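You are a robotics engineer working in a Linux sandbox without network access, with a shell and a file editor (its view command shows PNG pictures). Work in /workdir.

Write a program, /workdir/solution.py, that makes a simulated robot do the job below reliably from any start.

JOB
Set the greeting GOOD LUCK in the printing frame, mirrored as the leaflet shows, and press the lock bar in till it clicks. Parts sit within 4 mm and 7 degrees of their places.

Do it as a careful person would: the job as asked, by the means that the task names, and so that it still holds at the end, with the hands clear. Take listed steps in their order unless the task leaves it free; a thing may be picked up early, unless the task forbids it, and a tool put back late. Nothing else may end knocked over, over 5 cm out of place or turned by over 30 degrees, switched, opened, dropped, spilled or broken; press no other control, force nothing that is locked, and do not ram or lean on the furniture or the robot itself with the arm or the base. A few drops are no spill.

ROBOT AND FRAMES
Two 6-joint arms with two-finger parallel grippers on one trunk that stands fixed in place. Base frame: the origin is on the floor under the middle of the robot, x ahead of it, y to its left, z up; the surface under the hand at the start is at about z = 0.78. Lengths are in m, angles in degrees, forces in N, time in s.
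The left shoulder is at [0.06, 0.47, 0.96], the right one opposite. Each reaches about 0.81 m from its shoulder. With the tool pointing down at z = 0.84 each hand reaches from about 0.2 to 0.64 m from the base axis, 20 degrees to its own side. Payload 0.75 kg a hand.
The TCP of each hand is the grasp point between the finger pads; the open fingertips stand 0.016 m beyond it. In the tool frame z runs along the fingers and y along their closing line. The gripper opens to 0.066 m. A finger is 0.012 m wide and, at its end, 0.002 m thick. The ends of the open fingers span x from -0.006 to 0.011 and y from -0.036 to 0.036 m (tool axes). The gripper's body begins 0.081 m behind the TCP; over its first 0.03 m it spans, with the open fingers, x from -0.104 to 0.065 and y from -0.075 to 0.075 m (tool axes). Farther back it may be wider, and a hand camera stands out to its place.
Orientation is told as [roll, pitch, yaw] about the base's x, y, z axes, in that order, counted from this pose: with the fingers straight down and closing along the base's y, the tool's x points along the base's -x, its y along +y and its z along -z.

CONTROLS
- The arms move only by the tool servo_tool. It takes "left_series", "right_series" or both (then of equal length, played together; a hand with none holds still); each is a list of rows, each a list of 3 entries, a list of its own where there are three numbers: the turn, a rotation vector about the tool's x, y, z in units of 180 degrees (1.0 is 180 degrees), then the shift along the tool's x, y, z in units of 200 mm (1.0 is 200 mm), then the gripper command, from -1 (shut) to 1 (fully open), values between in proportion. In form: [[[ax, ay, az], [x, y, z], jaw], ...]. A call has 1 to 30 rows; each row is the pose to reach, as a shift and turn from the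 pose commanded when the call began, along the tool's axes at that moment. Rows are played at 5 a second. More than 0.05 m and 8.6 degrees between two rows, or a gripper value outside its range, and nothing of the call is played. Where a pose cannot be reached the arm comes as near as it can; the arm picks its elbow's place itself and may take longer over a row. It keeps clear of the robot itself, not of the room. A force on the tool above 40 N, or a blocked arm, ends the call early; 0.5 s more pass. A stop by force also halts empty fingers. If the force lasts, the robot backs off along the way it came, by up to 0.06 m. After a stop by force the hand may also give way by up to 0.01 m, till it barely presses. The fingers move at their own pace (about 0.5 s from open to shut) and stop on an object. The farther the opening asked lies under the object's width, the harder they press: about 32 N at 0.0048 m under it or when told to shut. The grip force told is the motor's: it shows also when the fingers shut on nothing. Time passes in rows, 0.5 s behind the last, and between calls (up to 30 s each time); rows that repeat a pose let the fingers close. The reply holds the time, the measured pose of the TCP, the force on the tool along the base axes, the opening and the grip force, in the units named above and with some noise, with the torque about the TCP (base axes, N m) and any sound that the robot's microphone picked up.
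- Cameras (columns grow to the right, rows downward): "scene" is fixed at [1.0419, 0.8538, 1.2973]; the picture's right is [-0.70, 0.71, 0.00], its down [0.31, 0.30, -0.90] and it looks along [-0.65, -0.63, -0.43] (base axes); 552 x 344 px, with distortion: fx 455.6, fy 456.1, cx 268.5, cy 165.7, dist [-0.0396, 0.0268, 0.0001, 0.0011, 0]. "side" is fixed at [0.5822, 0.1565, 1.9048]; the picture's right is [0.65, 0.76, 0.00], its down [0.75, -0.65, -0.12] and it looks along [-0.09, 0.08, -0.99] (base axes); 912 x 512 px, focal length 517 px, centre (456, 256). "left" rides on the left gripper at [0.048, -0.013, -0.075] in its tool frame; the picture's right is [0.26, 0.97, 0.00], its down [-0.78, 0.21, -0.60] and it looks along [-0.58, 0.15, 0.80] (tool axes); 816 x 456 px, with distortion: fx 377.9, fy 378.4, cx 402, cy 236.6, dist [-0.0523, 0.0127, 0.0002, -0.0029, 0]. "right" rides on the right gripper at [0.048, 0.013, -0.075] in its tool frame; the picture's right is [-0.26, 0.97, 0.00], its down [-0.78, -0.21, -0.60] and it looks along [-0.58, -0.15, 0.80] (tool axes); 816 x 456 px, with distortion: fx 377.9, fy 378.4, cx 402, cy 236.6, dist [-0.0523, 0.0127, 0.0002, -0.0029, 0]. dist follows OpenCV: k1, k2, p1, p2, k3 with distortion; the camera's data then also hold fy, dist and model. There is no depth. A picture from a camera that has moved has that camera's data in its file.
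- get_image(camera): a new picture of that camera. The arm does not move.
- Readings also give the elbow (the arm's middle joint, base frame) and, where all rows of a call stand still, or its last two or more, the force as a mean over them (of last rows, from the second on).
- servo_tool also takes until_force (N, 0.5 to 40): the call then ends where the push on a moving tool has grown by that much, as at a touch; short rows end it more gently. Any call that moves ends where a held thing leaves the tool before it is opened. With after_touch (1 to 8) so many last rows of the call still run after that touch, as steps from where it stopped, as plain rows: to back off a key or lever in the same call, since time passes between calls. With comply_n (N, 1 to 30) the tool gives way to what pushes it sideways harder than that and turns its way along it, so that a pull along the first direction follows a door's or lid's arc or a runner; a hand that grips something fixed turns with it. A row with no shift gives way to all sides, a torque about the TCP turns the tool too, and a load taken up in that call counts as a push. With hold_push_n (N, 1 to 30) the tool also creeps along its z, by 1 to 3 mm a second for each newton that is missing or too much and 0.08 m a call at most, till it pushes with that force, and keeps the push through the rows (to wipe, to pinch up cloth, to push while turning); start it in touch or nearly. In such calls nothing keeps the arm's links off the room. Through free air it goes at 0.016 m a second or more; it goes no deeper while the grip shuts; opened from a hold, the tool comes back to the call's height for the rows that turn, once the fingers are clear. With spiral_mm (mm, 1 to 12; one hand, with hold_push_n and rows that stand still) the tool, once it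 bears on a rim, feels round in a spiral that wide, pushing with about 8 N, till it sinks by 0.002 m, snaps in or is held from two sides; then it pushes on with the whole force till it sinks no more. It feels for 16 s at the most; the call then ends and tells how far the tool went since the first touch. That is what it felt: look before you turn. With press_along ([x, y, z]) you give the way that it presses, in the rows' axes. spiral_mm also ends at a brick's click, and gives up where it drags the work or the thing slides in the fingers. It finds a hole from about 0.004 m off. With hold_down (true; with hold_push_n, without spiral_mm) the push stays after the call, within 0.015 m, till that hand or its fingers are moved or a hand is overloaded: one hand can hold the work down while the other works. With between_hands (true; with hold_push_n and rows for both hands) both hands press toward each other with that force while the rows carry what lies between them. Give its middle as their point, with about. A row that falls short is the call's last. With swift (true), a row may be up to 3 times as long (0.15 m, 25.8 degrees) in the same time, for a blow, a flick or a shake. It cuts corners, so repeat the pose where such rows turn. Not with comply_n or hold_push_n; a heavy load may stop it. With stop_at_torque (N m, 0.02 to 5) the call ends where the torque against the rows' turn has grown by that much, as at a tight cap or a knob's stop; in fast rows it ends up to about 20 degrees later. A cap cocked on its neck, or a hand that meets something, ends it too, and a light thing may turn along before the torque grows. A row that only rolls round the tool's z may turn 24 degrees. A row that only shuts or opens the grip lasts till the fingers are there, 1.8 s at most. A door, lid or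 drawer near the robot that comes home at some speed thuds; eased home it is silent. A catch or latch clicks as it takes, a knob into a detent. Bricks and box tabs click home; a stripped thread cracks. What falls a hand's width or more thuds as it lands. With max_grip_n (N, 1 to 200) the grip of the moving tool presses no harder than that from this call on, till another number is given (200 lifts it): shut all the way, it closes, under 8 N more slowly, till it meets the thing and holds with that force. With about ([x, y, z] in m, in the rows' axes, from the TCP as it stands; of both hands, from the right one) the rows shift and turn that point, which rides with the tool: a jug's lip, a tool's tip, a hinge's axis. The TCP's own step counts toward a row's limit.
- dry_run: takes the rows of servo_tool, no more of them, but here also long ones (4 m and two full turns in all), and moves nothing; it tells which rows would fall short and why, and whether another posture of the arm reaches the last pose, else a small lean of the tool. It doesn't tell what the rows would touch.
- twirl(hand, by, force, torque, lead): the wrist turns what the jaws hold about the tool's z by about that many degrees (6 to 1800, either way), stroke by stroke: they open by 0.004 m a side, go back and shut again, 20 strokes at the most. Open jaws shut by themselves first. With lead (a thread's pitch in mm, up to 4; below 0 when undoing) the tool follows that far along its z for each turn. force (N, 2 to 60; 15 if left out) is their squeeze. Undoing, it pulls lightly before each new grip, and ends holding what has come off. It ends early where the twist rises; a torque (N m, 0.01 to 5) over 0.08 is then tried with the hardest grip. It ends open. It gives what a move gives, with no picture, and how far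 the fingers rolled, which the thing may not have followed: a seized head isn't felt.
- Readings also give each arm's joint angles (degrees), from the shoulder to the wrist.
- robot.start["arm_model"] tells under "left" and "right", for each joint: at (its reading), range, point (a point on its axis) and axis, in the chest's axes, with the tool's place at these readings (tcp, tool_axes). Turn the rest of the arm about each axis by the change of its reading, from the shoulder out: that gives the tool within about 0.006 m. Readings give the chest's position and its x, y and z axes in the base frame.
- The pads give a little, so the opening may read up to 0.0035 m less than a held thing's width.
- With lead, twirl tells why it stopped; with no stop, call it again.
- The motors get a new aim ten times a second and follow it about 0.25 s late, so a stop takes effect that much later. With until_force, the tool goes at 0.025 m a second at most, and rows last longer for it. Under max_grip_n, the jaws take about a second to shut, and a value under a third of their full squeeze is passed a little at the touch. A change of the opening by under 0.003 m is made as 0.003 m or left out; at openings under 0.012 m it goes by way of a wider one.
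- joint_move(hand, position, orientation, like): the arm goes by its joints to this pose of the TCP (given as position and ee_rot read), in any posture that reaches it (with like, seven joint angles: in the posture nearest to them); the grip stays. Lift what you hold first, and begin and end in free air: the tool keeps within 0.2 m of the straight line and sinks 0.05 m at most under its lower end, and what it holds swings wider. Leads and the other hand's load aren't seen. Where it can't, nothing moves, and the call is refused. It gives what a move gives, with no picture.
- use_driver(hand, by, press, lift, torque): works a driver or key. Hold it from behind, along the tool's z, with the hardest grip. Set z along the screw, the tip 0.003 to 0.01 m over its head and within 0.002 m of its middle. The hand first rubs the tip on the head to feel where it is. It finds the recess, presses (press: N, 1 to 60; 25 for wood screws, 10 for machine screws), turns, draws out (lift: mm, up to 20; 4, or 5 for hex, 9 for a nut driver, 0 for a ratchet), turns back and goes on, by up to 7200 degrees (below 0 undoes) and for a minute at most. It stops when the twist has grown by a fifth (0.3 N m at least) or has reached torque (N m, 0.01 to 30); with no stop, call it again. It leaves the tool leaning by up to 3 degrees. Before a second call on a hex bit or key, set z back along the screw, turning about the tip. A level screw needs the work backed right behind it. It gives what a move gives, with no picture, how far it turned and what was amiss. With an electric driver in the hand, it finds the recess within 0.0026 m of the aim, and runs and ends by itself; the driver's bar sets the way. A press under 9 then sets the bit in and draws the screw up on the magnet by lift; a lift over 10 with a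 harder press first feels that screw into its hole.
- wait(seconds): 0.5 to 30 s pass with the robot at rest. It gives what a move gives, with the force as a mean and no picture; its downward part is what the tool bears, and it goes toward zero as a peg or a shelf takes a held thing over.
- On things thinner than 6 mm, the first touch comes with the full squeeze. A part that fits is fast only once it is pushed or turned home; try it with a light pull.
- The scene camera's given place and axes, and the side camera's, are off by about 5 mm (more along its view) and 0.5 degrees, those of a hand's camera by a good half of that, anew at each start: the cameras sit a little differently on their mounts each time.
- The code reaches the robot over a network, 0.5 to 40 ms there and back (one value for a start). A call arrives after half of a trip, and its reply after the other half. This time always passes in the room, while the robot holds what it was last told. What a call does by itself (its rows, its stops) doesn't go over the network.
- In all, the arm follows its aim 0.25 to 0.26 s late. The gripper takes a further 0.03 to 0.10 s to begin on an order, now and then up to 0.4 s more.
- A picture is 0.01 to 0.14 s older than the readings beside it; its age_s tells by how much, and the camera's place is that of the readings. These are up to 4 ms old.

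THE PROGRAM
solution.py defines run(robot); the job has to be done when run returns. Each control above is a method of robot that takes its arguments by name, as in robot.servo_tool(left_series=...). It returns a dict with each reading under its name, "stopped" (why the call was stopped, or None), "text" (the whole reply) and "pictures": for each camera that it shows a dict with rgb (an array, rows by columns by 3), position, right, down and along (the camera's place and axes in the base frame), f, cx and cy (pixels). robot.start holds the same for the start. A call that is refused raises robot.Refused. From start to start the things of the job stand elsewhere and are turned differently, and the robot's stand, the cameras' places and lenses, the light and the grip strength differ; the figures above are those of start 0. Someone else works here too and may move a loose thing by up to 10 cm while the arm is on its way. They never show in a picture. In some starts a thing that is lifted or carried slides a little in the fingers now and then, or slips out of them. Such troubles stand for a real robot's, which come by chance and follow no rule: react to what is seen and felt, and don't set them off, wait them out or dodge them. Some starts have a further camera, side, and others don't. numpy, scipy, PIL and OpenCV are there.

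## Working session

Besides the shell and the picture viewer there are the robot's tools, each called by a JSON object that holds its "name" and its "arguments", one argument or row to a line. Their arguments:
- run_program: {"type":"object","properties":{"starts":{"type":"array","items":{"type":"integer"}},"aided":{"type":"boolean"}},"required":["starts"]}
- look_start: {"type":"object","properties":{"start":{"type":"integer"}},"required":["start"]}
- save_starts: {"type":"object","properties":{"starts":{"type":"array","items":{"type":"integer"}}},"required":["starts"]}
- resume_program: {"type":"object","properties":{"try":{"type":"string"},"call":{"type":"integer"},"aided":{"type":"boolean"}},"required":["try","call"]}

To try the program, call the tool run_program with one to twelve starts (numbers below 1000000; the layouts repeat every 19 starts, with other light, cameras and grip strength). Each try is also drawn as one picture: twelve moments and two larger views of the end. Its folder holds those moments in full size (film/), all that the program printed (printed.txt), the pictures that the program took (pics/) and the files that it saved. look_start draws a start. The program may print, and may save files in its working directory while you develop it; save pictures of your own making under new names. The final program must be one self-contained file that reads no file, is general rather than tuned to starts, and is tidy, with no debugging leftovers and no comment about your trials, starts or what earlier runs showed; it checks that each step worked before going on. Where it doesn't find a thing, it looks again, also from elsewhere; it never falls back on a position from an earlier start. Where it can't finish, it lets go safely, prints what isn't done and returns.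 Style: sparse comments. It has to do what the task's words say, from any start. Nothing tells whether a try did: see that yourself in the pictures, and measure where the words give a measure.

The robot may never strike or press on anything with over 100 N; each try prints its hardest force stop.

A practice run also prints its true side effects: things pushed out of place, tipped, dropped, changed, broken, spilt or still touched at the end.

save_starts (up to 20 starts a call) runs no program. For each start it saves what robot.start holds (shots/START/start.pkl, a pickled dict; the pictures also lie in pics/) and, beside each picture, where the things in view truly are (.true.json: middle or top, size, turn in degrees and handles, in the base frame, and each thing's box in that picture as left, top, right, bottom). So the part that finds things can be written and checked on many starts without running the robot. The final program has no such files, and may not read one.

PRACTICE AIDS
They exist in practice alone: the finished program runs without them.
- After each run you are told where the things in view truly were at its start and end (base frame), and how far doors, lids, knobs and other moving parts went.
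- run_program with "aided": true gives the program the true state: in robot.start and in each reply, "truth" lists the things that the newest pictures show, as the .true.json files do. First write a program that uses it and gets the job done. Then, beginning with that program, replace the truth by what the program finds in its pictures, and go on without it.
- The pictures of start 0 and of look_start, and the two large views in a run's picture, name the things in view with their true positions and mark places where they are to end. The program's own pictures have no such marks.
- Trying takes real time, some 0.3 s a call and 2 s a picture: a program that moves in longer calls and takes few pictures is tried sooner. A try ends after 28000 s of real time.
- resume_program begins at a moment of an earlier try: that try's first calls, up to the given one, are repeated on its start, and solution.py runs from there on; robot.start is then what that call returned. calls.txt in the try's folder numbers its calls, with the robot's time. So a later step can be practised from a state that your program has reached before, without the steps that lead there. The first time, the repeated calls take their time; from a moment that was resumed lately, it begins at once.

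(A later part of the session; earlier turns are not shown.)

```bash
cd /workdir; ls; wc -l src/* dev/hook.py; cat build.sh; cat src/1_geom.py src/2_shapes.py
```

```text
__pycache__
build.sh
dev
dump.py
dump2.py
pics
runs
shots
solution.py
src
start0
   116 src/1_geom.py
   193 src/2_shapes.py
   278 src/3_arm.py
   304 src/4_vision.py
   327 src/5_find.py
   109 src/6_plan.py
   211 src/7_shop.py
   405 src/8_job.py
   119 dev/hook.py
  2062 total
#!/bin/bash
# usage: build.sh [final | extra files]
cd /workdir
cat src/[0-9]*.py > dev/sol.py
if [ "$1" = final ]; then cp dev/sol.py solution.py; else cat dev/sol.py "$@" dev/hook.py > solution.py; fi
python3 -m py_compile solution.py && wc -l solution.py
"""Set GOOD LUCK, mirrored, in the printing frame and lock it.

Lengths are in metres and angles in radians. Poses are 4 x 4 matrices, often stacked.
"""
import copy
import itertools

import cv2
import numpy as np
from scipy.linalg import block_diag
from scipy.spatial.transform import Rotation

MM = 1e-3
DEG = np.pi / 180
X, Y, Z = AXES = np.eye(3)
DOWN = np.diag([-1.0, 1.0, -1.0])
TABLE_HEIGHT, TABLE_EDGE = 0.78, 0.18


class Trouble(Exception):
    """A step did not work; the job goes on after a new look at the place."""

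    def __init__(self, message, place=None):
        super().__init__(message)
        self.place = place


# ---------------------------------------------------------------- geometry

def turn(vector):
    vector = np.asarray(vector, float)
    return Rotation.from_rotvec(vector.reshape(-1, 3)).as_matrix().reshape(vector.shape + (3,))


def about(axis, angle):
    return turn(np.multiply.outer(angle, axis))


def rotvec(matrix):
    return Rotation.from_matrix(matrix.reshape(-1, 3, 3)).as_rotvec().reshape(matrix.shape[:-1])


def transposed(matrix):
    return np.swapaxes(matrix, -1, -2)


def length(vector):
    return np.linalg.norm(vector, axis=-1)


def unit(vector):
    return vector / np.maximum(length(vector), 1e-12)[..., None]


def dot(a, b):
    return (a * b).sum(-1)


def grid(*ranges):
    return np.stack(np.meshgrid(*ranges, indexing='ij'), -1).reshape(-1, len(ranges))


def pose(rotation=AXES, place=(0, 0, 0)):
    rotation, place = np.asarray(rotation, float), np.asarray(place, float)
    result = np.zeros(np.broadcast_shapes(rotation.shape[:-2], place.shape[:-1]) + (4, 4))
    result[..., :3, :3], result[..., :3, 3], result[..., 3, 3] = rotation, place, 1
    return result


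def origin(at):
    return at[..., :3, 3]


def axes(at):
    return at[..., :3, :3]


def inverse(at):
    back = transposed(axes(at))
    return pose(back, -dot(back, origin(at)[..., None, :]))


def apply(at, points):
    return points @ transposed(axes(at)) + origin(at)[..., None, :]


def shifted(at, shift):
    return pose(axes(at), origin(at) + shift)


def nudged(at, step):
    """Shift by step[:3] and turn in place by step[3:], along the base axes."""
    return pose(turn(step[..., 3:6]) @ axes(at), origin(at) + step[..., :3])


def step_between(start, end):
    return np.concatenate([origin(end) - origin(start),
                           rotvec(axes(end) @ transposed(axes(start)))], -1)


def box_distance(points, at, half):
    local = np.abs((points - origin(at)) @ axes(at)) - half
    return length(np.maximum(local, 0)) + np.minimum(local.max(-1), 0)


def clearance(points, radii, boxes, far=0.04):
    """The smallest gap between each set of balls and the boxes, up to far."""
    gap = np.full(len(points), far)
    low, high = points.min(1) - np.max(radii), points.max(1) + np.max(radii)
    for at, half in boxes:
        reach = np.abs(axes(at)) @ half + far
        near = ((low < origin(at) + reach) & (high > origin(at) - reach)).all(1)
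        if near.any():
            gap[near] = np.minimum(gap[near], (box_distance(points[near], at, half) - radii).min(1))
    return gap


# ---------------------------------------------------------------- shapes

# The frame's x runs along its rows and its y toward the red stripe; z = 0 is its floor.
ROWS = ('GOOD', 'LUCK')
BOARD = np.array([220, 500, 9]) * MM
LEAFLET, LEAFLET_SLOPE = np.array([304, 420, 1]) * MM, 60 * DEG
FRAME = np.array([115.4, 110, 15.8]) * MM
POCKET = np.array([91.7, 86.3, 11]) * MM
STRIPE, STRIPE_PLACE = np.array([80.2, 6]) * MM, np.array([0, 49.05, 11.3]) * MM
SPACER = np.array([90.1, 15.8, 15.8]) * MM
LOCK = np.array([90, 17.8, 11]) * MM
KNOB = np.array([27.4, 11, 10.8]) * MM
BLOCK_DEPTH, BLOCK_HEIGHT, RELIEF, STROKE = 25.35 * MM, 21 * MM, 2.3 * MM, 4.2


def arc(x, y, a, b, start, end):
    angles = np.linspace(start, end, 25) * DEG
    return list(zip(x + a * np.cos(angles), y + b * np.sin(angles)))


# Each block's width and the middle lines of its mirrored letter, in mm.
LETTERS = {
    'C': (21.8, [arc(0, 0, 7.1, 8.9, -137, 137)]),
    'D': (21.5, [[(7, -11), (7, 11)], [(7, 8.9)] + arc(0.7, 0, 7.6, 8.9, 90, 270) + [(7, -8.9)]]),
    'G': (22.4, [arc(0, 0, 7.45, 8.9, -183, 130), [(-9.4, -0.6), (-0.4, -0.6)]]),
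    'K': (25, [[(8.75, -11), (8.75, 11)], [(8.75, -3), (-8.6, 9.3)], [(1.6, 1), (-8.6, -9.7)]]),
    'L': (19.45, [[(5.95, -11), (5.95, 11)], [(5.95, -8.9), (-8, -8.9)]]),
    'O': (22.95, [arc(0, 0, 7.65, 8.9, 0, 375)]),
    'P': (20.4, [[(6.5, -11), (6.5, 11)], [(6.5, 8.9)] + arc(0.5, 3.6, 6.9, 5.3, 90, 270) + [(6.5, -1.7)]]),
    'Q': (24, [arc(0.2, 0, 8.1, 8.9, 0, 375), [(-0.4, -2.6), (-8.4, -8.7)]]),
    'T': (21, [[(-8.8, 8.9), (8.8, 8.9)], [(0, 8.9), (0, -11)]]),
    'U': (24, [[(-8.2, 11)] + arc(0, -1, 8.2, 7.9, 180, 360) + [(8.2, 11)]]),
}


def draw_letter(letter):
    """The letter at 10 px a millimetre; columns run along x and rows along y."""
    image = np.zeros((280, 280), np.uint8)
    for line in LETTERS[letter][1]:
        line = np.array(line, float)
        across = unit(np.gradient(line, axis=0))[:, ::-1] * [-1, 1] * STROKE / 2
        for k in range(len(line) - 1):
            quad = np.vstack([line[k:k + 2] + across[k:k + 2], (line[k:k + 2] - across[k:k + 2])[::-1]])
            cv2.fillConvexPoly(image, np.round(quad * 10 + 139.5).astype(np.int32), 1)
    return image


class Shape:
    """Solid boxes, and points on edges that a camera can find.

    An edge point has a place, a direction, and a normal and a span for both faces that meet there.
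    A ridge shows when one of these faces does; any other edge needs both.
    """

    def __init__(self, size):
        self.half = np.array(size) / 2
        self.solids, self.rows = [], []

    def line(self, start, end, normals=(Z, Z), spans=(0 * Z, 0 * Z), ridge=True, spacing=4 * MM):
        count = max(3, int(length(end - start) / spacing))
        for share in (np.arange(count) + 1) / (count + 1):
            self.rows.append(np.r_[start + share * (end - start), unit(end - start),
                                   np.ravel(normals), np.ravel(spans), ridge])

    def box(self, centre, size, solid=True, spacing=3.5 * MM):
        half = np.diag(size) / 2
        if solid:
            self.solids.append((np.array(centre, float), np.array(size) / 2))
        for k, a, b in itertools.product(range(3), (-1, 1), (-1, 1)):
            first, second = a * half[k - 1], b * half[k - 2]
            middle = centre + first + second
            self.line(middle - half[k], middle + half[k], (unit(first), unit(second)),
                      (-2 * second, -2 * first), spacing=spacing)
        return self

    def done(self):
        rows = np.array(self.rows)
        self.points, self.directions, self.ridges = rows[:, :3], rows[:, 3:6], rows[:, 18] > 0
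        self.normals, self.spans = rows[:, 6:12].reshape(-1, 2, 3), rows[:, 12:18].reshape(-1, 2, 3)
        self.hull = np.vstack([centre + half * grid(*[np.linspace(-1, 1, 2 + int(h / (8 * MM))) for h in half])
                               for centre, half in self.solids])
        return self


def outline(width, depth, centre):
    corners = centre + np.array([[-1, -1, 0], [1, -1, 0], [1, 1, 0], [-1, 1, 0]]) * [width, depth, 0] / 2
    return zip(corners, np.roll(corners, -1, 0))


def frame_shape():
    shape, wall = Shape(FRAME), (FRAME - POCKET) / 2
    shape.box(Z * (POCKET[2] - FRAME[2] / 2), FRAME, solid=False, spacing=4.5 * MM)
    shape.solids.append((-Z * wall[2], np.r_[FRAME[:2] / 2, wall[2]]))
    for start, end in outline(*POCKET[:2], 0 * Z):
        out, up = unit(start + end), Z * POCKET[2]
        shape.line(start + up, end + up, (Z, -out), (out * wall, -up))
        shape.line(start, end, (Z, -out), (-out * POCKET, up), ridge=False)
        shape.solids.append((out * (POCKET + wall) / 2 + up / 2,
                             np.where(out != 0, wall, np.r_[FRAME[:2], POCKET[2]]) / 2))
    for start, end in outline(*STRIPE, STRIPE_PLACE):
        shape.line(start, end)
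    return shape.done()


def lock_shape():
    shape = Shape(LOCK).box(0 * Z, LOCK).box(Z * (LOCK[2] + KNOB[2]) / 2, KNOB)
    for side in (-1, 1):
        rivet = np.c_[arc(30 * side, 0, 3, 3, 0, 360)[::3], np.full(9, 5.7)] * MM
        for start, end in zip(rivet, rivet[1:]):
            shape.rows.append(np.r_[(start + end) / 2, unit(end - start), Z, Z, np.zeros(6), True])
    return shape.done()


def block_shape(letter):
    size = np.array([LETTERS[letter][0] * MM, BLOCK_DEPTH, BLOCK_HEIGHT])
    shape = Shape(size).box(0 * Z, size)
    contours, _ = cv2.findContours(draw_letter(letter), cv2.RETR_LIST, cv2.CHAIN_APPROX_NONE)
    for contour in contours:
        points = np.c_[(contour[:, 0] - 139.5) / 10 * MM, np.full(len(contour), BLOCK_HEIGHT / 2)]
        for k in range(0, len(points), 20):
            before, here, after = points[k - 7], points[k], points[(k + 7) % len(points)]
            if unit(here - before) @ unit(after - here) > 0.9:
                along = unit(after - before)
                out = np.cross(Z, along)
                shape.rows.append(np.r_[here + Z * RELIEF, along, Z, -out, np.zeros(6), False])
                shape.rows.append(np.r_[here, along, Z, out, np.zeros(6), False])
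    return shape.done()


def leaflet_shape():
    """The sheet, from its lower right corner; x runs up its slope."""
    shape = Shape(LEAFLET)
    shape.solids.append((LEAFLET / 2, LEAFLET / 2))
    for start, end in outline(*LEAFLET[:2], LEAFLET / 2):
        shape.line(start, end, spacing=8 * MM)
    return shape.done()


def plain_shape(size, spacing=3.5 * MM):
    return Shape(size).box(0 * Z, size, spacing=spacing).done()


SHAPES = {'board': plain_shape(BOARD, 8 * MM), 'frame': frame_shape(), 'spacer': plain_shape(SPACER),
          'leaflet': leaflet_shape(), 'lock': lock_shape(), 'block': plain_shape([22.7 * MM] * 3),
          **{letter: block_shape(letter) for letter in LETTERS}}

# How far a pose may be off: shift and turn.
FIXED = np.repeat([0.05 * MM, 0.02 * DEG], 3)
SEEN = np.repeat([0.7 * MM, 1.5 * DEG], 3)
LOOSE = np.repeat([4 * MM, 10 * DEG], 3)
STANDING = np.r_[0.7 * MM, 0.7 * MM, 0.2 * MM, 0.2 * DEG, 0.2 * DEG, 1.5 * DEG]
SLIDING = np.r_[3 * MM, 3 * MM, 0.2 * MM, 0.1 * DEG, 0.1 * DEG, 4 * DEG]
HELD = np.r_[MM, 0.4 * MM, MM, 0.7 * DEG, 1.5 * DEG, 0.7 * DEG]
SLIPPED = np.r_[4 * MM, 0.4 * MM, 4 * MM, 1.5 * DEG, 10 * DEG, DEG]


class Body:
    """A thing with its pose. A 'block' is one whose letter is not known yet."""

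    def __init__(self, name, at, doubt=LOOSE):
        self.name, self.shape, self.stretch = name, SHAPES.get(name), np.ones(3)
        self.expect(at, doubt)

    def expect(self, at, doubt, along=AXES, carrier=None):
        self.at, self.doubt, self.doubt_axes, self.carrier = at, doubt, along, carrier
        self.anchor = inverse(carrier.at) @ at if carrier else at

    @property
    def expected(self):
        return self.carrier.at @ self.anchor if self.carrier else self.anchor

    def relabel(self, turned):
        """The same box in the same place, with other axes."""
        self.stretch = self.stretch @ np.abs(turned)
        self.expect(self.at @ pose(turned), self.doubt)

    @property
    def centre(self):
        return origin(self.at)

    @property
    def half(self):
        return self.shape.half * self.stretch

    @property
    def hull(self):
        return self.shape.hull * self.stretch

    def boxes(self, at=None):
        at = self.at if at is None else at
        return [(at @ pose(place=centre), half * self.stretch) for centre, half in self.shape.solids]
```

```bash
cd /workdir; cat src/3_arm.py
```

```text
# ---------------------------------------------------------------- arms

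UPPER_ARM, BEND, FOREARM, WRIST = np.hypot(0.05955, 0.3), np.arctan2(0.05955, 0.3), 0.3, 0.1998
JOINT_LOW = np.array([-110, -70, 24, -100, 14, -168]) * DEG
JOINT_HIGH = np.array([110, 62, 150, 100, 116, 168]) * DEG
FINGERTIPS = pose(place=(2.85 * MM, 0, 16.2 * MM))
FULL_OPENING, JAW_PLAY, HOVER = 66 * MM, 8 * MM, 32 * MM
# Hand frame: the tool's axes, between the fingertips. Rows: z, back x, front x, inner y, outer y.
FINGER = np.array([[0, -4.85, 4.85, 0, 2.6], [-37, -18.6, 12.1, 3.84, 19.15],
                   [-55, -25, 16, 5.7, 25.5], [-80, -30, 22, 8, 29]]) * MM
HAND_BALLS = np.array(
    [[x, y, -107, 15] for x in (-12, 8) for y in range(-64, 65, 16)]
    + [[x, y, z, 14] for x, z in ((-91, -129), (-79, -135), (-67, -141)) for y in (-14, 0, 14)]
    + [[-45, 0, -140, 20], [51, -8, -93, 16], [51, 8, -93, 16]]
    + [[0, 0, z, 38] for z in range(-140, -216, -25)]) * MM


def finger_section(z):
    return [np.interp(-z, -FINGER[:, 0], FINGER[:, k]) for k in range(1, 5)]


def finger_points():
    points = []
    for z in -np.r_[0:32:4, 32:81:8] * MM:
        back, front, inner, outer = finger_section(z)
        front += 10 * MM * (-78 * MM < z < -58 * MM)
        points += [[x, outer, z] for x in np.linspace(back, front, 3 if z > -6 * MM else 5)]
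        points += [[back, inner, z], [front, inner, z]]
    return np.array(points)


FINGER_POINTS = finger_points()


def hand_balls(opening):
    points = np.vstack([FINGER_POINTS, FINGER_POINTS * [1, -1, 1], HAND_BALLS[:, :3]])
    radii = np.r_[np.zeros(2 * len(FINGER_POINTS)), HAND_BALLS[:, 3]]
    sides = np.repeat([0.5, -0.5, 0], [len(FINGER_POINTS)] * 2 + [len(HAND_BALLS)])
    return points + np.multiply.outer(opening, np.outer(sides, Y)), radii


def read_pose(position, angles):
    return pose(Rotation.from_euler('xyz', angles, degrees=True).as_matrix() @ DOWN, position)


def gravity_load(q):
    """What the arm's weight asks of each joint, in arbitrary units."""
    upper, fore = q[..., 1] + BEND, q[..., 1] + q[..., 2]
    c, s, c4, s4 = np.cos(fore), np.sin(fore), np.cos(q[..., 3]), np.sin(q[..., 3])
    c5, s5 = np.cos(q[..., 4]), np.sin(q[..., 4])
    tool = s * c5 + c * c4 * s5
    elbow = s + 0.4 * tool
    return np.stack([0 * s, np.sin(upper) + 0.5 * elbow, elbow, -s * s4 * s5,
                     c * s5 + s * c4 * c5, 0 * s], -1)


class Arm:
    """Kinematics, their calibration, and moves that make up for sag and friction."""

    # Joint offsets, the camera's mount, and the give of the joints under load.
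    SPREAD = np.r_[np.array([1.5, 1.5, 2, 2, 2, 4]) * DEG, [3 * MM] * 3, [0.4 * DEG] * 3,
                   np.array([0.01, 0.7, 0.7, 0.5, 0.5, 0.01]) * DEG]
    SAG = np.array([0, 0.98, 0.5, 0.35, 0.22, 0]) * DEG
    DRAG = np.array([0.15, 0.24, 0.33, 0.1, 0.17, 0.17]) * DEG
    GIVE_PER_TORQUE = np.array([0.18, 0.18, 0.22, 0.45, 0.45, 0.45]) * DEG
    DRAG_PER_LOAD = np.array([0, 0.48, 0.08, 0.08, 0, 0]) * DEG

    def __init__(self, robot, name):
        self.robot, self.name = robot, name
        start = robot.start
        self.side = 1 if name == 'left' else -1
        self.shoulder = np.round(np.add(start['chest position'],
                                        start['arm_model'][name]['point'][1]), 3)
        self.heard_click = False
        self.read(start)
        picture = start['pictures'][name]
        u, _, v = np.linalg.svd(np.array([picture[k] for k in ('right', 'down', 'along')]).T)
        self.mount = inverse(self.forward(self.q)) @ pose(u @ v, picture['position'])
        self.camera_in_hand = inverse(FINGERTIPS) @ self.mount
        self.calibration = np.zeros(len(self.SPREAD))
        self.drift = np.eye(4)
        self.command, self.way = None, np.zeros(6)
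        self.jaw = FULL_OPENING
        self.load = self.held = None

    def read(self, reply):
        """Takes the joint angles from their own readings and from the tool's together."""
        self.reply, self.opening = reply, reply[self.name + '_width']
        self.heard_click |= any(sound in str(reply.get('heard')) for sound in ('snap', 'click'))
        q = np.delete(reply[self.name + '_joint angles'], 2) * DEG * [-self.side, 1, 1, -self.side, 1, -self.side]
        tool = read_pose(reply[self.name + '_position'], reply[self.name + '_ee_rot'])
        weights = np.repeat([0.03 * DEG / (0.07 * MM), 0.6], 3)
        slopes = step_between(self.forward(q), self.forward(q + 1e-5 * np.eye(6))) / 1e-5 * weights
        self.q = q + np.linalg.solve(slopes @ slopes.T + np.eye(6),
                                     slopes @ (step_between(self.forward(q), tool) * weights))

    def elbow(self, q):
        return self.shoulder + UPPER_ARM * (about(Z, q[..., 0]) @ about(Y, q[..., 1] + BEND))[..., 2]

    def forward(self, q):
        fore = about(Z, q[..., 0]) @ about(Y, q[..., 1] + q[..., 2])
        tool = fore @ about(Z, q[..., 3]) @ about(Y, q[..., 4]) @ about(Z, q[..., 5])
        return pose(tool, self.elbow(q) + FOREARM * fore[..., 2] + WRIST * tool[..., 2])

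    def backward(self, tool):
        wrist = origin(tool) - WRIST * tool[..., :3, 2] - self.shoulder
        bend = np.arccos(np.clip((dot(wrist, wrist) - UPPER_ARM ** 2 - FOREARM ** 2)
                                 / (2 * UPPER_ARM * FOREARM), -1, 1))
        lean = (np.arctan2(length(wrist[..., :2]), wrist[..., 2])
                - np.arctan2(FOREARM * np.sin(bend), UPPER_ARM + FOREARM * np.cos(bend)))
        heading = np.arctan2(wrist[..., 1], wrist[..., 0])
        rest = transposed(about(Z, heading) @ about(Y, lean + bend)) @ axes(tool)
        return np.stack([heading, lean - BEND, bend + BEND,
                         np.arctan2(rest[..., 1, 2], rest[..., 0, 2]),
                         np.arccos(np.clip(rest[..., 2, 2], -1, 1)),
                         np.arctan2(rest[..., 2, 1], -rest[..., 2, 0])], -1)

    def camera(self, q, calibration=None):
        c = self.calibration if calibration is None else calibration
        true = q + c[..., :6] + c[..., 12:] * gravity_load(q)
        return self.forward(true) @ nudged(self.mount, c[..., 6:12])

    def hand(self, q=None):
        return self.drift @ self.camera(self.q if q is None else q) @ inverse(self.camera_in_hand)

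    def joints(self, hand):
        c = self.calibration
        tool = self.camera_in_hand @ inverse(nudged(self.mount, c[6:12]))
        q = self.backward(inverse(self.drift) @ hand @ tool) - c[:6]
        return q - c[12:] * gravity_load(q)

    @staticmethod
    def leeway(q):
        return np.minimum(q - JOINT_LOW, JOINT_HIGH - q).min(-1)

    def cargo(self):
        """Points of what the hand holds, in the hand's frame."""
        return apply(self.held, self.load.hull) if self.load else np.zeros((0, 3))

    def room(self, hands, opening, boxes, cargo=np.zeros((0, 3))):
        """The gap between the boxes and the hand, its forearm and what it holds."""
        points, radii = hand_balls(opening)
        if len(cargo):
            points, radii = np.vstack([points, cargo]), np.r_[radii, np.zeros(len(cargo))]
        elbow = self.elbow(self.joints(hands))[:, None]
        wrist = apply(hands, -Z[None] * (WRIST + FINGERTIPS[2, 3]))
        forearm = wrist + np.linspace(0, 1, 9)[:, None] * (elbow - wrist)
        return np.minimum(clearance(apply(hands, points), radii, boxes),
                          clearance(forearm, 0.04, boxes))

    def aim(self, q, way):
        """The command that brings the joints to q when they move the given ways."""
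        load = gravity_load(q)
        return q - self.SAG * load + way * (self.DRAG + self.DRAG_PER_LOAD * np.abs(load))

    def jump(self, q):
        """An absolute move; it also tells what the motors are commanded to."""
        command = self.aim(q, np.zeros(6))
        tool = self.forward(command)
        angles = Rotation.from_matrix(axes(tool) @ DOWN).as_euler('xyz', degrees=True)
        self.read(self.robot.joint_move(hand=self.name, position=origin(tool).tolist(),
                                        orientation=angles.tolist()))
        self.command, self.way = command, np.zeros(6)

    def send(self, commands):
        for first in range(0, len(commands), 30):
            batch = np.array(commands[first:first + 30])
            steps = inverse(self.forward(self.command)) @ self.forward(batch)
            rows = [[(rotvec(axes(step)) / np.pi).tolist(), (origin(step) / 0.2).tolist(),
                     float(np.clip(2 * self.jaw / FULL_OPENING - 1, -1, 1))] for step in steps]
            self.read(self.robot.servo_tool(**{self.name + '_series': rows}))
            self.command = batch[-1]
            if self.reply['stopped']:
                self.command = self.aim(self.q, np.zeros(6))
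                raise Trouble(f"the {self.name} arm was stopped: {self.reply['stopped']}")

    def follow(self, path):
        last, commands = self.q, []
        for q in path:
            moves = np.abs(q - last) > 0.04 * DEG
            last, self.way = np.where(moves, q, last), np.where(moves, np.sign(q - last), self.way)
            commands.append(self.aim(q, self.way))
        self.send(commands + commands[-1:])

    def line(self, *goals, pace=6 * MM):
        """Straight moves that slow down toward their ends."""
        hands = [self.hand()]
        for goal in goals:
            step = step_between(hands[-1], goal)
            rows = max(length(step[:3]) / pace, length(step[3:]) / (3 * DEG), 0.01)
            left = np.r_[np.arange(0.7, rows, 1)[::-1], [0.2] * int(rows > 0.3), 0] / rows
            hands += list(nudged(hands[-1], (1 - left[:, None]) * step))
        self.follow(self.joints(np.array(hands[1:])))

    def settle(self, goal, within=1.3 * MM, tries=3):
        for _ in range(tries):
            self.line(goal)
            if length(step_between(self.hand(), goal) * [1, 1, 0.5, 0.02, 0.02, 0.02]) < within:
                break

    def rise(self, height):
        self.line(shifted(self.hand(), height * Z), pace=10 * MM)

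    def push(self, q, force):
        """Bears with about that force on what the hand touches at q."""
        torques = (origin(self.forward(q + 1e-5 * np.eye(6))) - origin(self.forward(q))) / 1e-5 @ force
        self.send([self.aim(q, np.tanh(torques)) + self.GIVE_PER_TORQUE * torques] * 2)

    def route(self, goal, boxes):
        """Hand poses from here to the goal: as low and straight as the boxes allow."""
        here, q = self.hand(), self.joints(goal)
        share = np.linspace(0, 1, 41)[:, None]
        ramp = np.minimum(1, 5 * np.minimum(share, 1 - share))
        turning = self.hand(self.q + share * (q - self.q))
        straight = pose(axes(turning), origin(here) + share * (origin(goal) - origin(here)))
        best = (-np.inf, None)
        for rise, back in sorted(grid([0, .02, .04, .07, .12, .2], [0, .04, .08, .14]), key=sum):
            for base in (straight, turning):
                hands = shifted(base, ramp * (rise * Z - back * X))
                path = self.joints(hands)
                if (self.leeway(path).min() < min(self.leeway(self.q), 0) - 5 * DEG
                        or np.abs(np.diff(path, axis=0)).max() > 25 * DEG):
                    continue
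                gap = self.room(hands, max(self.jaw, self.opening), boxes, self.cargo())
                margin = (gap - (min(gap[0], gap[-1], 12 * MM) - MM) * (1 - ramp[:, 0])
                          - 12 * MM * ramp[:, 0]).min()
                if margin >= 0:
                    return path
                best = max(best, (gap.min(), path), key=lambda found: found[0])
        if best[0] < min(0, self.room(here[None], self.opening, boxes, self.cargo())[0]) - MM:
            raise Trouble(f'the {self.name} hand has no free way')
        return best[1]

    def travel(self, goal, boxes):
        path = self.route(goal, boxes)
        tools = self.forward(path)
        steps = step_between(tools[:-1], tools[1:])
        pace = 24 * MM if self.load else 30 * MM
        effort = np.r_[0, np.cumsum(np.maximum(length(steps[:, :3]) / pace,
                                               length(steps[:, 3:]) / (6.4 * DEG)) + 1e-6)]
        ease = [0.15, 0.6] if effort[-1] > 1.5 else []
        inner = np.linspace(0.6 * bool(ease), effort[-1] - 0.6 * bool(ease), int(effort[-1]) + 2)
        marks = np.r_[inner, effort[-1] - np.array(ease[:1]), effort[-1]]
        self.follow(np.array([np.interp(marks, effort, joint) for joint in path.T]).T)
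        if length(origin(self.hand()) - origin(goal)) > 8 * MM:
            raise Trouble(f'the {self.name} arm fell short')

    def grip(self, opening):
        self.jaw = opening
        self.send([self.command])

    def release(self, play):
        self.grip(min(self.opening + play + 1.5 * MM, FULL_OPENING))
        self.rise(HOVER)
        self.grip(FULL_OPENING)

    def viewpoint(self, spot, eye, boxes, roll):
        """A hand pose that shows the spot beside the fingers, from near the eye."""
        distance = length(eye - spot)
        slopes = grid(*[np.arange(-1.2, 1.3, 0.15)] * 2)
        toward = unit(np.c_[slopes, np.ones(len(slopes))])
        toward = toward[np.argsort(-toward @ (eye - spot))[:120]]
        level = turn(unit(np.cross(Z, toward)) * np.arccos(toward[:, 2:])) @ DOWN
        turns = level[:, None] @ about(Z, np.arange(0, 360, 15) * DEG) @ about(X, (-14 if self.load else -6) * DEG)
        cameras = pose(turns, (spot + distance * toward)[:, None]).reshape(-1, 4, 4)
        hands = cameras @ inverse(self.camera_in_hand)
        q = self.joints(hands)
        cost = (length(origin(cameras) - eye) / distance * 5 + 0.3 * np.abs(q - self.q)[:, :5].sum(1)
                + 0.5 * np.abs(q[:, 5] - roll))
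        order = [k for k in np.argsort(cost) if self.leeway(q[k]) > 4 * DEG]
        for first in range(0, len(order), 60):
            batch = hands[order[first:first + 60]]
            free = self.room(batch, FULL_OPENING, boxes, self.cargo()) > 20 * MM
            if free.any():
                return batch[free.argmax()]
        return None
```

```bash
cd /workdir; cat src/4_vision.py
```

```text
# ---------------------------------------------------------------- measuring in pictures

def sample(image, pixels, method=cv2.INTER_LINEAR):
    pixels = pixels.astype(np.float32)
    return cv2.remap(image, pixels[..., 0], pixels[..., 1], method, borderMode=cv2.BORDER_REPLICATE)


class View:
    """A picture of a hand camera, and where that camera was."""

    def __init__(self, arm, picture):
        self.arm, self.q, self.opening = arm, arm.q, arm.opening
        self.image = picture['rgb'].astype(np.float32) / 255
        self.focus = np.array([picture['f'], picture.get('fy', picture['f'])])
        self.centre = np.array([picture['cx'], picture['cy']])
        self.distortion = np.array(picture.get('dist', np.zeros(5)), float)
        self.at, self.expected = arm.hand() @ arm.camera_in_hand, arm.camera(arm.q)
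        self.doubt = np.repeat([MM, 0.2 * DEG], 3)
        tone = cv2.blur(np.sqrt(self.image + 0.01), (3, 1))
        self.grain = max(np.median(length(tone[2::8] - tone[:-2:8])), 0.005)
        self.edge_maps = None
        self.mask_hand()

    def mask_hand(self, cargo=()):
        hidden = np.zeros(self.image.shape[:2], np.uint8)
        wedge = [[x, y, z] for z, back, front, *ys in FINGER for x in (back, front) for y in ys]
        knuckle = [[x * MM, y * MM, z * MM] for x, z in arc(17, -68, 11, 11, -70, 110) for y in (6, 29)]
        parts = [(points + Y * self.opening / 2) * [1, side, 1] for points in (wedge, knuckle) for side in (-1, 1)]
        for points in parts + [cargo] * bool(len(cargo)):
            local = apply(inverse(self.arm.camera_in_hand), points)
            local = ((local + local[:, None]) / 2).reshape(-1, 3)
            cv2.fillConvexPoly(hidden, cv2.convexHull(self.pixels(local).astype(np.int32)), 1)
        self.free = 1 - cv2.dilate(hidden, np.ones((7, 7)))
        self.free[:4] = self.free[-4:] = self.free[:, :4] = self.free[:, -4:] = 0

    def pixels(self, local):
        flat = local[..., :2] / np.maximum(local[..., 2:], MM)
        x, y = flat[..., 0], flat[..., 1]
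        k1, k2, p1, p2, k3 = self.distortion
        r = np.minimum(x * x + y * y, 2)
        bend = 1 + r * (k1 + r * (k2 + r * k3))
        tight = r < 2
        return np.stack([x * bend + tight * (2 * p1 * x * y + p2 * (r + 2 * x * x)),
                         y * bend + tight * (2 * p2 * x * y + p1 * (r + 2 * y * y))], -1) * self.focus + self.centre

    def local(self, points):
        return (points - origin(self.at)) @ axes(self.at)

    def project(self, points):
        return self.pixels(self.local(points))

    def shows(self, pixels):
        height, width = self.free.shape
        return self.free[np.clip(pixels[..., 1], 0, height - 1).astype(int),
                         np.clip(pixels[..., 0], 0, width - 1).astype(int)] > 0

    def rays(self, pixels):
        flat = cv2.undistortPoints(((pixels - self.centre) / self.focus)[:, None], AXES, self.distortion)[:, 0]
        return np.c_[flat, np.ones(len(flat))]

    def hidden(self, points, bodies, own=None):
        result = np.zeros(len(points), bool)
        eye, middle = origin(self.at), points.mean(0)
        sight = unit(middle - eye)
        for body in bodies:
            if (length(np.cross(body.centre - eye, sight))
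                    > length(body.half) + length(points - middle).max() + 10 * MM):
                continue
            grow = 0.4 * MM if body is not own and body.name not in ('board', 'frame') else -0.3 * MM
            for at, half in body.boxes():
                start, way = (points - origin(at)) @ axes(at), (eye - points) @ axes(at) + 1e-12
                low, high = (-half - grow - start) / way, (half + grow - start) / way
                leaves = np.maximum(low, high).min(1)
                result |= (leaves > np.minimum(low, high).max(1)) & (leaves > 0.005)
        return result

    def edges(self, body, others):
        """The body's edge points in sight: their numbers, pixels and normals in the picture."""
        shape, turned = body.shape, axes(body.at).T
        own = shape.points * body.stretch
        points = apply(body.at, own)
        slant = dot(shape.normals, unit((origin(self.at) - body.centre) @ turned.T - own)[:, None])
        facing, pixels = slant > 0, self.project(points)
        seen = np.flatnonzero(np.where(shape.ridges, facing.any(1), (slant > [0.4, 0]).all(1)) & self.shows(pixels))
        if len(seen):
            seen = seen[~self.hidden(points[seen], {body, *others}, body)]
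        points, pixels = points[seen], pixels[seen]
        along = self.project(points + 0.1 * MM * shape.directions[seen] @ turned) - pixels
        normals = unit(along)[:, ::-1] * [-1, 1]
        spans = shape.spans[seen] @ turned
        widths = np.abs(dot(self.project(points[:, None] + spans) - pixels[:, None], normals[:, None]))
        clear = ((~facing[seen] | (widths > 3.5) | ~spans.any(-1)).all(1)
                 & (length(along) * self.local(points)[:, 2] > 0.025 * MM * self.focus[0]))
        return seen[clear], pixels[clear], normals[clear]

    def profiles(self, pixels, normals, reach):
        """Offsets across the edges, with the contrast there as seen and in linear light."""
        steps = np.arange(-reach - 2, reach + 2.1, 0.5)
        line = pixels[:, None] + steps[:, None] * normals[:, None]
        along = (normals[:, ::-1] * [1, -1])[:, None]
        colours = sum(sample(self.image, line + k * along, cv2.INTER_CUBIC) for k in (-1.2, 0, 1.2)).clip(0) / 3
        tone, light = np.sqrt(colours + 0.01), colours ** 2.2
        return ((steps[3:] + steps[:-3]) / 2, length(tone[:, 3:] - tone[:, :-3]) / self.grain,
                length(light[:, 3:] - light[:, :-3]))

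    def find_edges(self, pixels, normals, reach):
        """The offset of the likeliest edge near each point, and how clear it is (0 to 1)."""
        offsets, contrast, light = self.profiles(pixels, normals, reach)
        inner = contrast[:, 2:-2]
        peaks = (inner >= contrast[:, 1:-3]) & (inner > contrast[:, 3:-1])
        score = peaks * np.minimum(inner, 10 + 0.1 * inner) * np.exp(-(offsets[2:-2] / reach) ** 2)
        rows, best = np.arange(len(pixels)), score.argmax(1) + 2
        clear = np.clip((contrast[rows, best] - 1.8) / 4, 0, 1) * (score.max(1) > 0)
        best += np.argmax([light[rows, best + k] for k in (-1, 0, 1)], 0) - 1
        a, b, c = (light[rows, best + k] for k in (-1, 0, 1))
        return offsets[best] + np.clip(0.25 * (a - c) / np.minimum(a - 2 * b + c, -1e-9), -0.5, 0.5), clear

    def slopes(self, points, normals):
        """How far a pixel moves along its normal when its point moves."""
        local = self.local(points)
        return (np.c_[normals, -dot(normals, local[:, :2]) / local[:, 2]]
                * self.focus[0] / local[:, 2:] @ axes(self.at).T)


def levers(slopes, points, centre):
    return np.c_[slopes, np.cross(points - centre, slopes)]


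class Fit:
    """One least-squares step for the poses of views and bodies, and for the arms' calibration."""

    def __init__(self, views, bodies=(), arms=()):
        self.views, self.bodies, self.arms = views, bodies, arms
        things = [*views, *bodies, *arms]
        sizes = [6] * len(views) + [9] * len(bodies) + [len(Arm.SPREAD)] * len(arms)
        self.columns = dict(zip(things, np.split(np.arange(sum(sizes)), np.cumsum(sizes))))
        self.matrix, self.pull = np.zeros((sum(sizes),) * 2), np.zeros(sum(sizes))

    def add(self, errors, weights, *terms):
        terms = [(self.columns[thing][:slope.shape[1]], slope) for thing, slope in terms if thing in self.columns]
        if terms:
            columns, slopes = (np.hstack(part) for part in zip(*terms))
            self.matrix[np.ix_(columns, columns)] += slopes.T @ (slopes * weights[:, None])
            self.pull[columns] += slopes.T @ (weights * errors)

    def solve(self):
        for view in self.views:
            if view.arm in self.arms:
                model = view.arm.camera(view.q)
                tweaks = view.arm.calibration + 1e-5 * np.eye(len(Arm.SPREAD))
                slopes = step_between(model, view.arm.camera(view.q, tweaks)).T / 1e-5
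                self.add(step_between(view.at, model), np.repeat([0.25 * MM, 0.05 * DEG], 3) ** -2,
                         (view, np.eye(6)), (view.arm, -slopes))
            else:
                self.add(step_between(view.at, view.expected), view.doubt ** -2, (view, np.eye(6)))
        for body in self.bodies:
            doubt = np.r_[body.doubt, [0.06 if body.name == 'block' else 1e-5] * 3]
            slopes, lever = block_diag(body.doubt_axes.T, body.doubt_axes.T, AXES), np.eye(6)
            if body.carrier:
                lever[:3] = levers(AXES, body.centre, body.carrier.centre)
            self.add(slopes @ np.r_[step_between(body.at, body.expected), 1 - body.stretch], doubt ** -2,
                     (body, slopes), (body.carrier, -slopes[:, :6] @ lever))
        for arm in self.arms:
            self.add(-arm.calibration, Arm.SPREAD ** -2, (arm, np.eye(len(Arm.SPREAD))))
        step = np.linalg.solve(self.matrix, self.pull)
        for thing in [*self.views, *self.bodies]:
            thing.at = nudged(thing.at, step[self.columns[thing]])
        for body in self.bodies:
            body.stretch = body.stretch + step[self.columns[body][6:]]
        for arm in self.arms:
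            arm.calibration = arm.calibration + step[self.columns[arm]]


def match_features(views):
    """Pairs of views with the rays along which both see the same spots."""
    sift, found = cv2.SIFT_create(700, contrastThreshold=0.02), []
    for view in views:
        grey = np.sqrt(view.image.mean(2))
        points, codes = sift.detectAndCompute((grey * 255).astype(np.uint8), cv2.erode(view.free, np.ones((13, 13))))
        if len(points) > 10:
            found.append((view, view.rays(np.array([point.pt for point in points]) - 0.25),
                          np.sqrt(codes / codes.sum(1, keepdims=True))))
    pairs = []
    for (a, rays_a, codes_a), (b, rays_b, codes_b) in itertools.combinations(found, 2):
        distance = 2 - 2 * codes_a @ codes_b.T
        best, two = distance.argmin(1), np.partition(distance, 1, axis=1)
        good = (two[:, 0] < 0.65 * two[:, 1]) & (distance.argmin(0)[best] == np.arange(len(best)))
        if good.sum() >= 5:
            pairs.append((a, b, rays_a[good], rays_b[best[good]]))
    return pairs


def add_features(fit, pairs, slack):
    """Rays to one spot meet, and mostly near the table's top."""
    for a, b, *rays in pairs:
        rays = [ray @ axes(view.at).T for view, ray in zip((a, b), rays)]
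        leans = [ray / np.minimum(ray[:, 2:], -0.1) for ray in rays]
        hits = [origin(view.at) + lean * (TABLE_HEIGHT + 6 * MM - view.at[2, 3]) for view, lean in zip((a, b), leans)]
        parallax, apart = leans[0] - leans[1], hits[1] - hits[0]
        ways = [np.cross(Z, unit(parallax)), unit(parallax)]
        doubts = [slack, np.hypot(slack, 15 * MM * length(parallax))]
        errors = [dot(apart, way) for way in ways]
        trust = (1 + (errors[0] / doubts[0]) ** 2 + (errors[1] / doubts[1]) ** 2) ** -2
        for way, error, share in zip(ways, errors, (0.2, 0.2 * (slack > 3 * MM))):
            slopes = [levers(way - Z * dot(way, lean)[:, None], hit, origin(view.at))
                      for view, lean, hit in zip((a, b), leans, hits)]
            fit.add(error, share * trust / slack ** 2, (a, slopes[0]), (b, -slopes[1]))


def calibrate(views, pairs):
    arms = list(dict.fromkeys(view.arm for view in views))
    for slack in np.repeat([60, 30, 15, 8, 4, 2, 1, 0.5], 3) * MM:
        fit = Fit(views, arms=arms)
        add_features(fit, pairs, slack)
        fit.solve()


def refine(views, bodies, others=(), reaches=(5, 3, 2), cameras=False, arms=(), pairs=()):
    """Moves the bodies, and the cameras if asked, till the bodies' edges lie on the pictures'."""
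    everything = {*bodies, *others}
    for reach in reaches:
        matches = []
        for view, body in itertools.product(views, bodies):
            seen, pixels, normals = view.edges(body, everything)
            if len(seen):
                offsets, clear = view.find_edges(pixels, normals, reach)
                matches.append((view, body, seen, pixels + offsets[:, None] * normals, normals, clear))
        for slack in (reach / 2, reach / 3):
            fit = Fit(views if cameras else [], bodies, arms)
            add_features(fit, pairs, 0.5 * MM)
            for view, body, seen, found, normals, clear in matches:
                own = body.shape.points[seen]
                points = apply(body.at, own * body.stretch)
                errors, slopes = dot(found - view.project(points), normals), view.slopes(points, normals)
                fit.add(errors, clear / (1 + (errors / slack) ** 2) ** 2,
                        (view, -levers(slopes, points, origin(view.at))),
                        (body, np.c_[levers(slopes, points, body.centre), slopes @ axes(body.at) * own]))
            fit.solve()


def edge_hits(views, body, others):
    """For each of the body's edge points in sight, whether it lies on an edge (0 to 1)."""
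    hits = [[]]
    for view in views:
        seen, pixels, normals = view.edges(body, others)
        if len(seen):
            offsets, clear = view.find_edges(pixels, normals, 2)
            hits.append(np.minimum(3 * clear, 1) * (np.abs(offsets) < 1))
    return np.concatenate(hits)


def support(views, body, others):
    """The share of the body's edge points in sight that lie on an edge, and their number."""
    hits = edge_hits(views, body, others)
    return hits.sum() / max(len(hits), 1), len(hits)


def best_step(views, bodies, others, steps, centre):
    """Which of the steps, about the centre, best brings the bodies onto edges; short ones are preferred."""
    score = -3 * length(steps / (np.abs(steps).max(0) + 1e-9)) ** 2
    for view, body in itertools.product(views, bodies):
        seen, pixels, normals = view.edges(body, {*bodies, *others})
        if len(seen):
            points = apply(body.at, body.shape.points[seen] * body.stretch)
            moves = levers(view.slopes(points, normals), points, centre) @ steps.T
            offsets, contrast, _ = view.profiles(pixels, normals, min(np.ceil(np.abs(moves).max()), 40))
            ridge = contrast >= cv2.dilate(contrast, np.ones((1, 5)))
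            gain = cv2.dilate((ridge * np.clip((contrast - 1.8) / 6, 0, 1)).astype(np.float32), np.ones((1, 5)))
            gain = cv2.GaussianBlur(gain, (9, 1), 2)
            index = np.clip(np.round((moves - offsets[0]) * 2), 0, len(offsets) - 1).astype(int)
            score = score + np.take_along_axis(gain, index, 1).sum(0)
    return steps[score.argmax()]


def find_fingers(arm, views):
    """Measures where the camera sits relative to the fingertips, from their outline."""
    view = copy.copy(views[0])
    view.image = np.median([other.image for other in views], 0)
    view.free = np.ones_like(view.free)
    view.at = view.expected = arm.camera_in_hand
    view.doubt = np.repeat([3 * MM, 0.3 * DEG], 3)
    fingers = Body('fingers', np.eye(4), FIXED)
    fingers.shape = shape = Shape(Z)
    opening = np.mean([other.opening for other in views])
    for side in (-1, 1):
        def corner(z, x, y):
            section = finger_section(z * MM)
            return np.array([section[x], side * (section[y] + opening / 2), z * MM])
        for start, end in (((0, 1, 3), (-22, 1, 3)), ((0, 0, 2), (-37, 0, 2)), ((0, 0, 2), (0, 1, 2))):
            shape.line(corner(*start), corner(*end), (-Z, -Z), spacing=1.5 * MM)
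    shape.solids.append((Z, 0 * Z))
    shape.done()
    for reach in (6, 2):
        steps = grid(*[np.linspace(-reach, reach, 13) * MM] * 3, [0], [0], [0])
        view.at = shifted(view.at, -best_step([view], [fingers], [], steps, 0 * Z)[:3])
    refine([view], [fingers], [], (6, 4, 3, 2, 2), cameras=True)
    if support([view], fingers, [])[0] > 0.7:
        arm.camera_in_hand = view.at
        for other in views:
            other.mask_hand()
        return True
    return False
```

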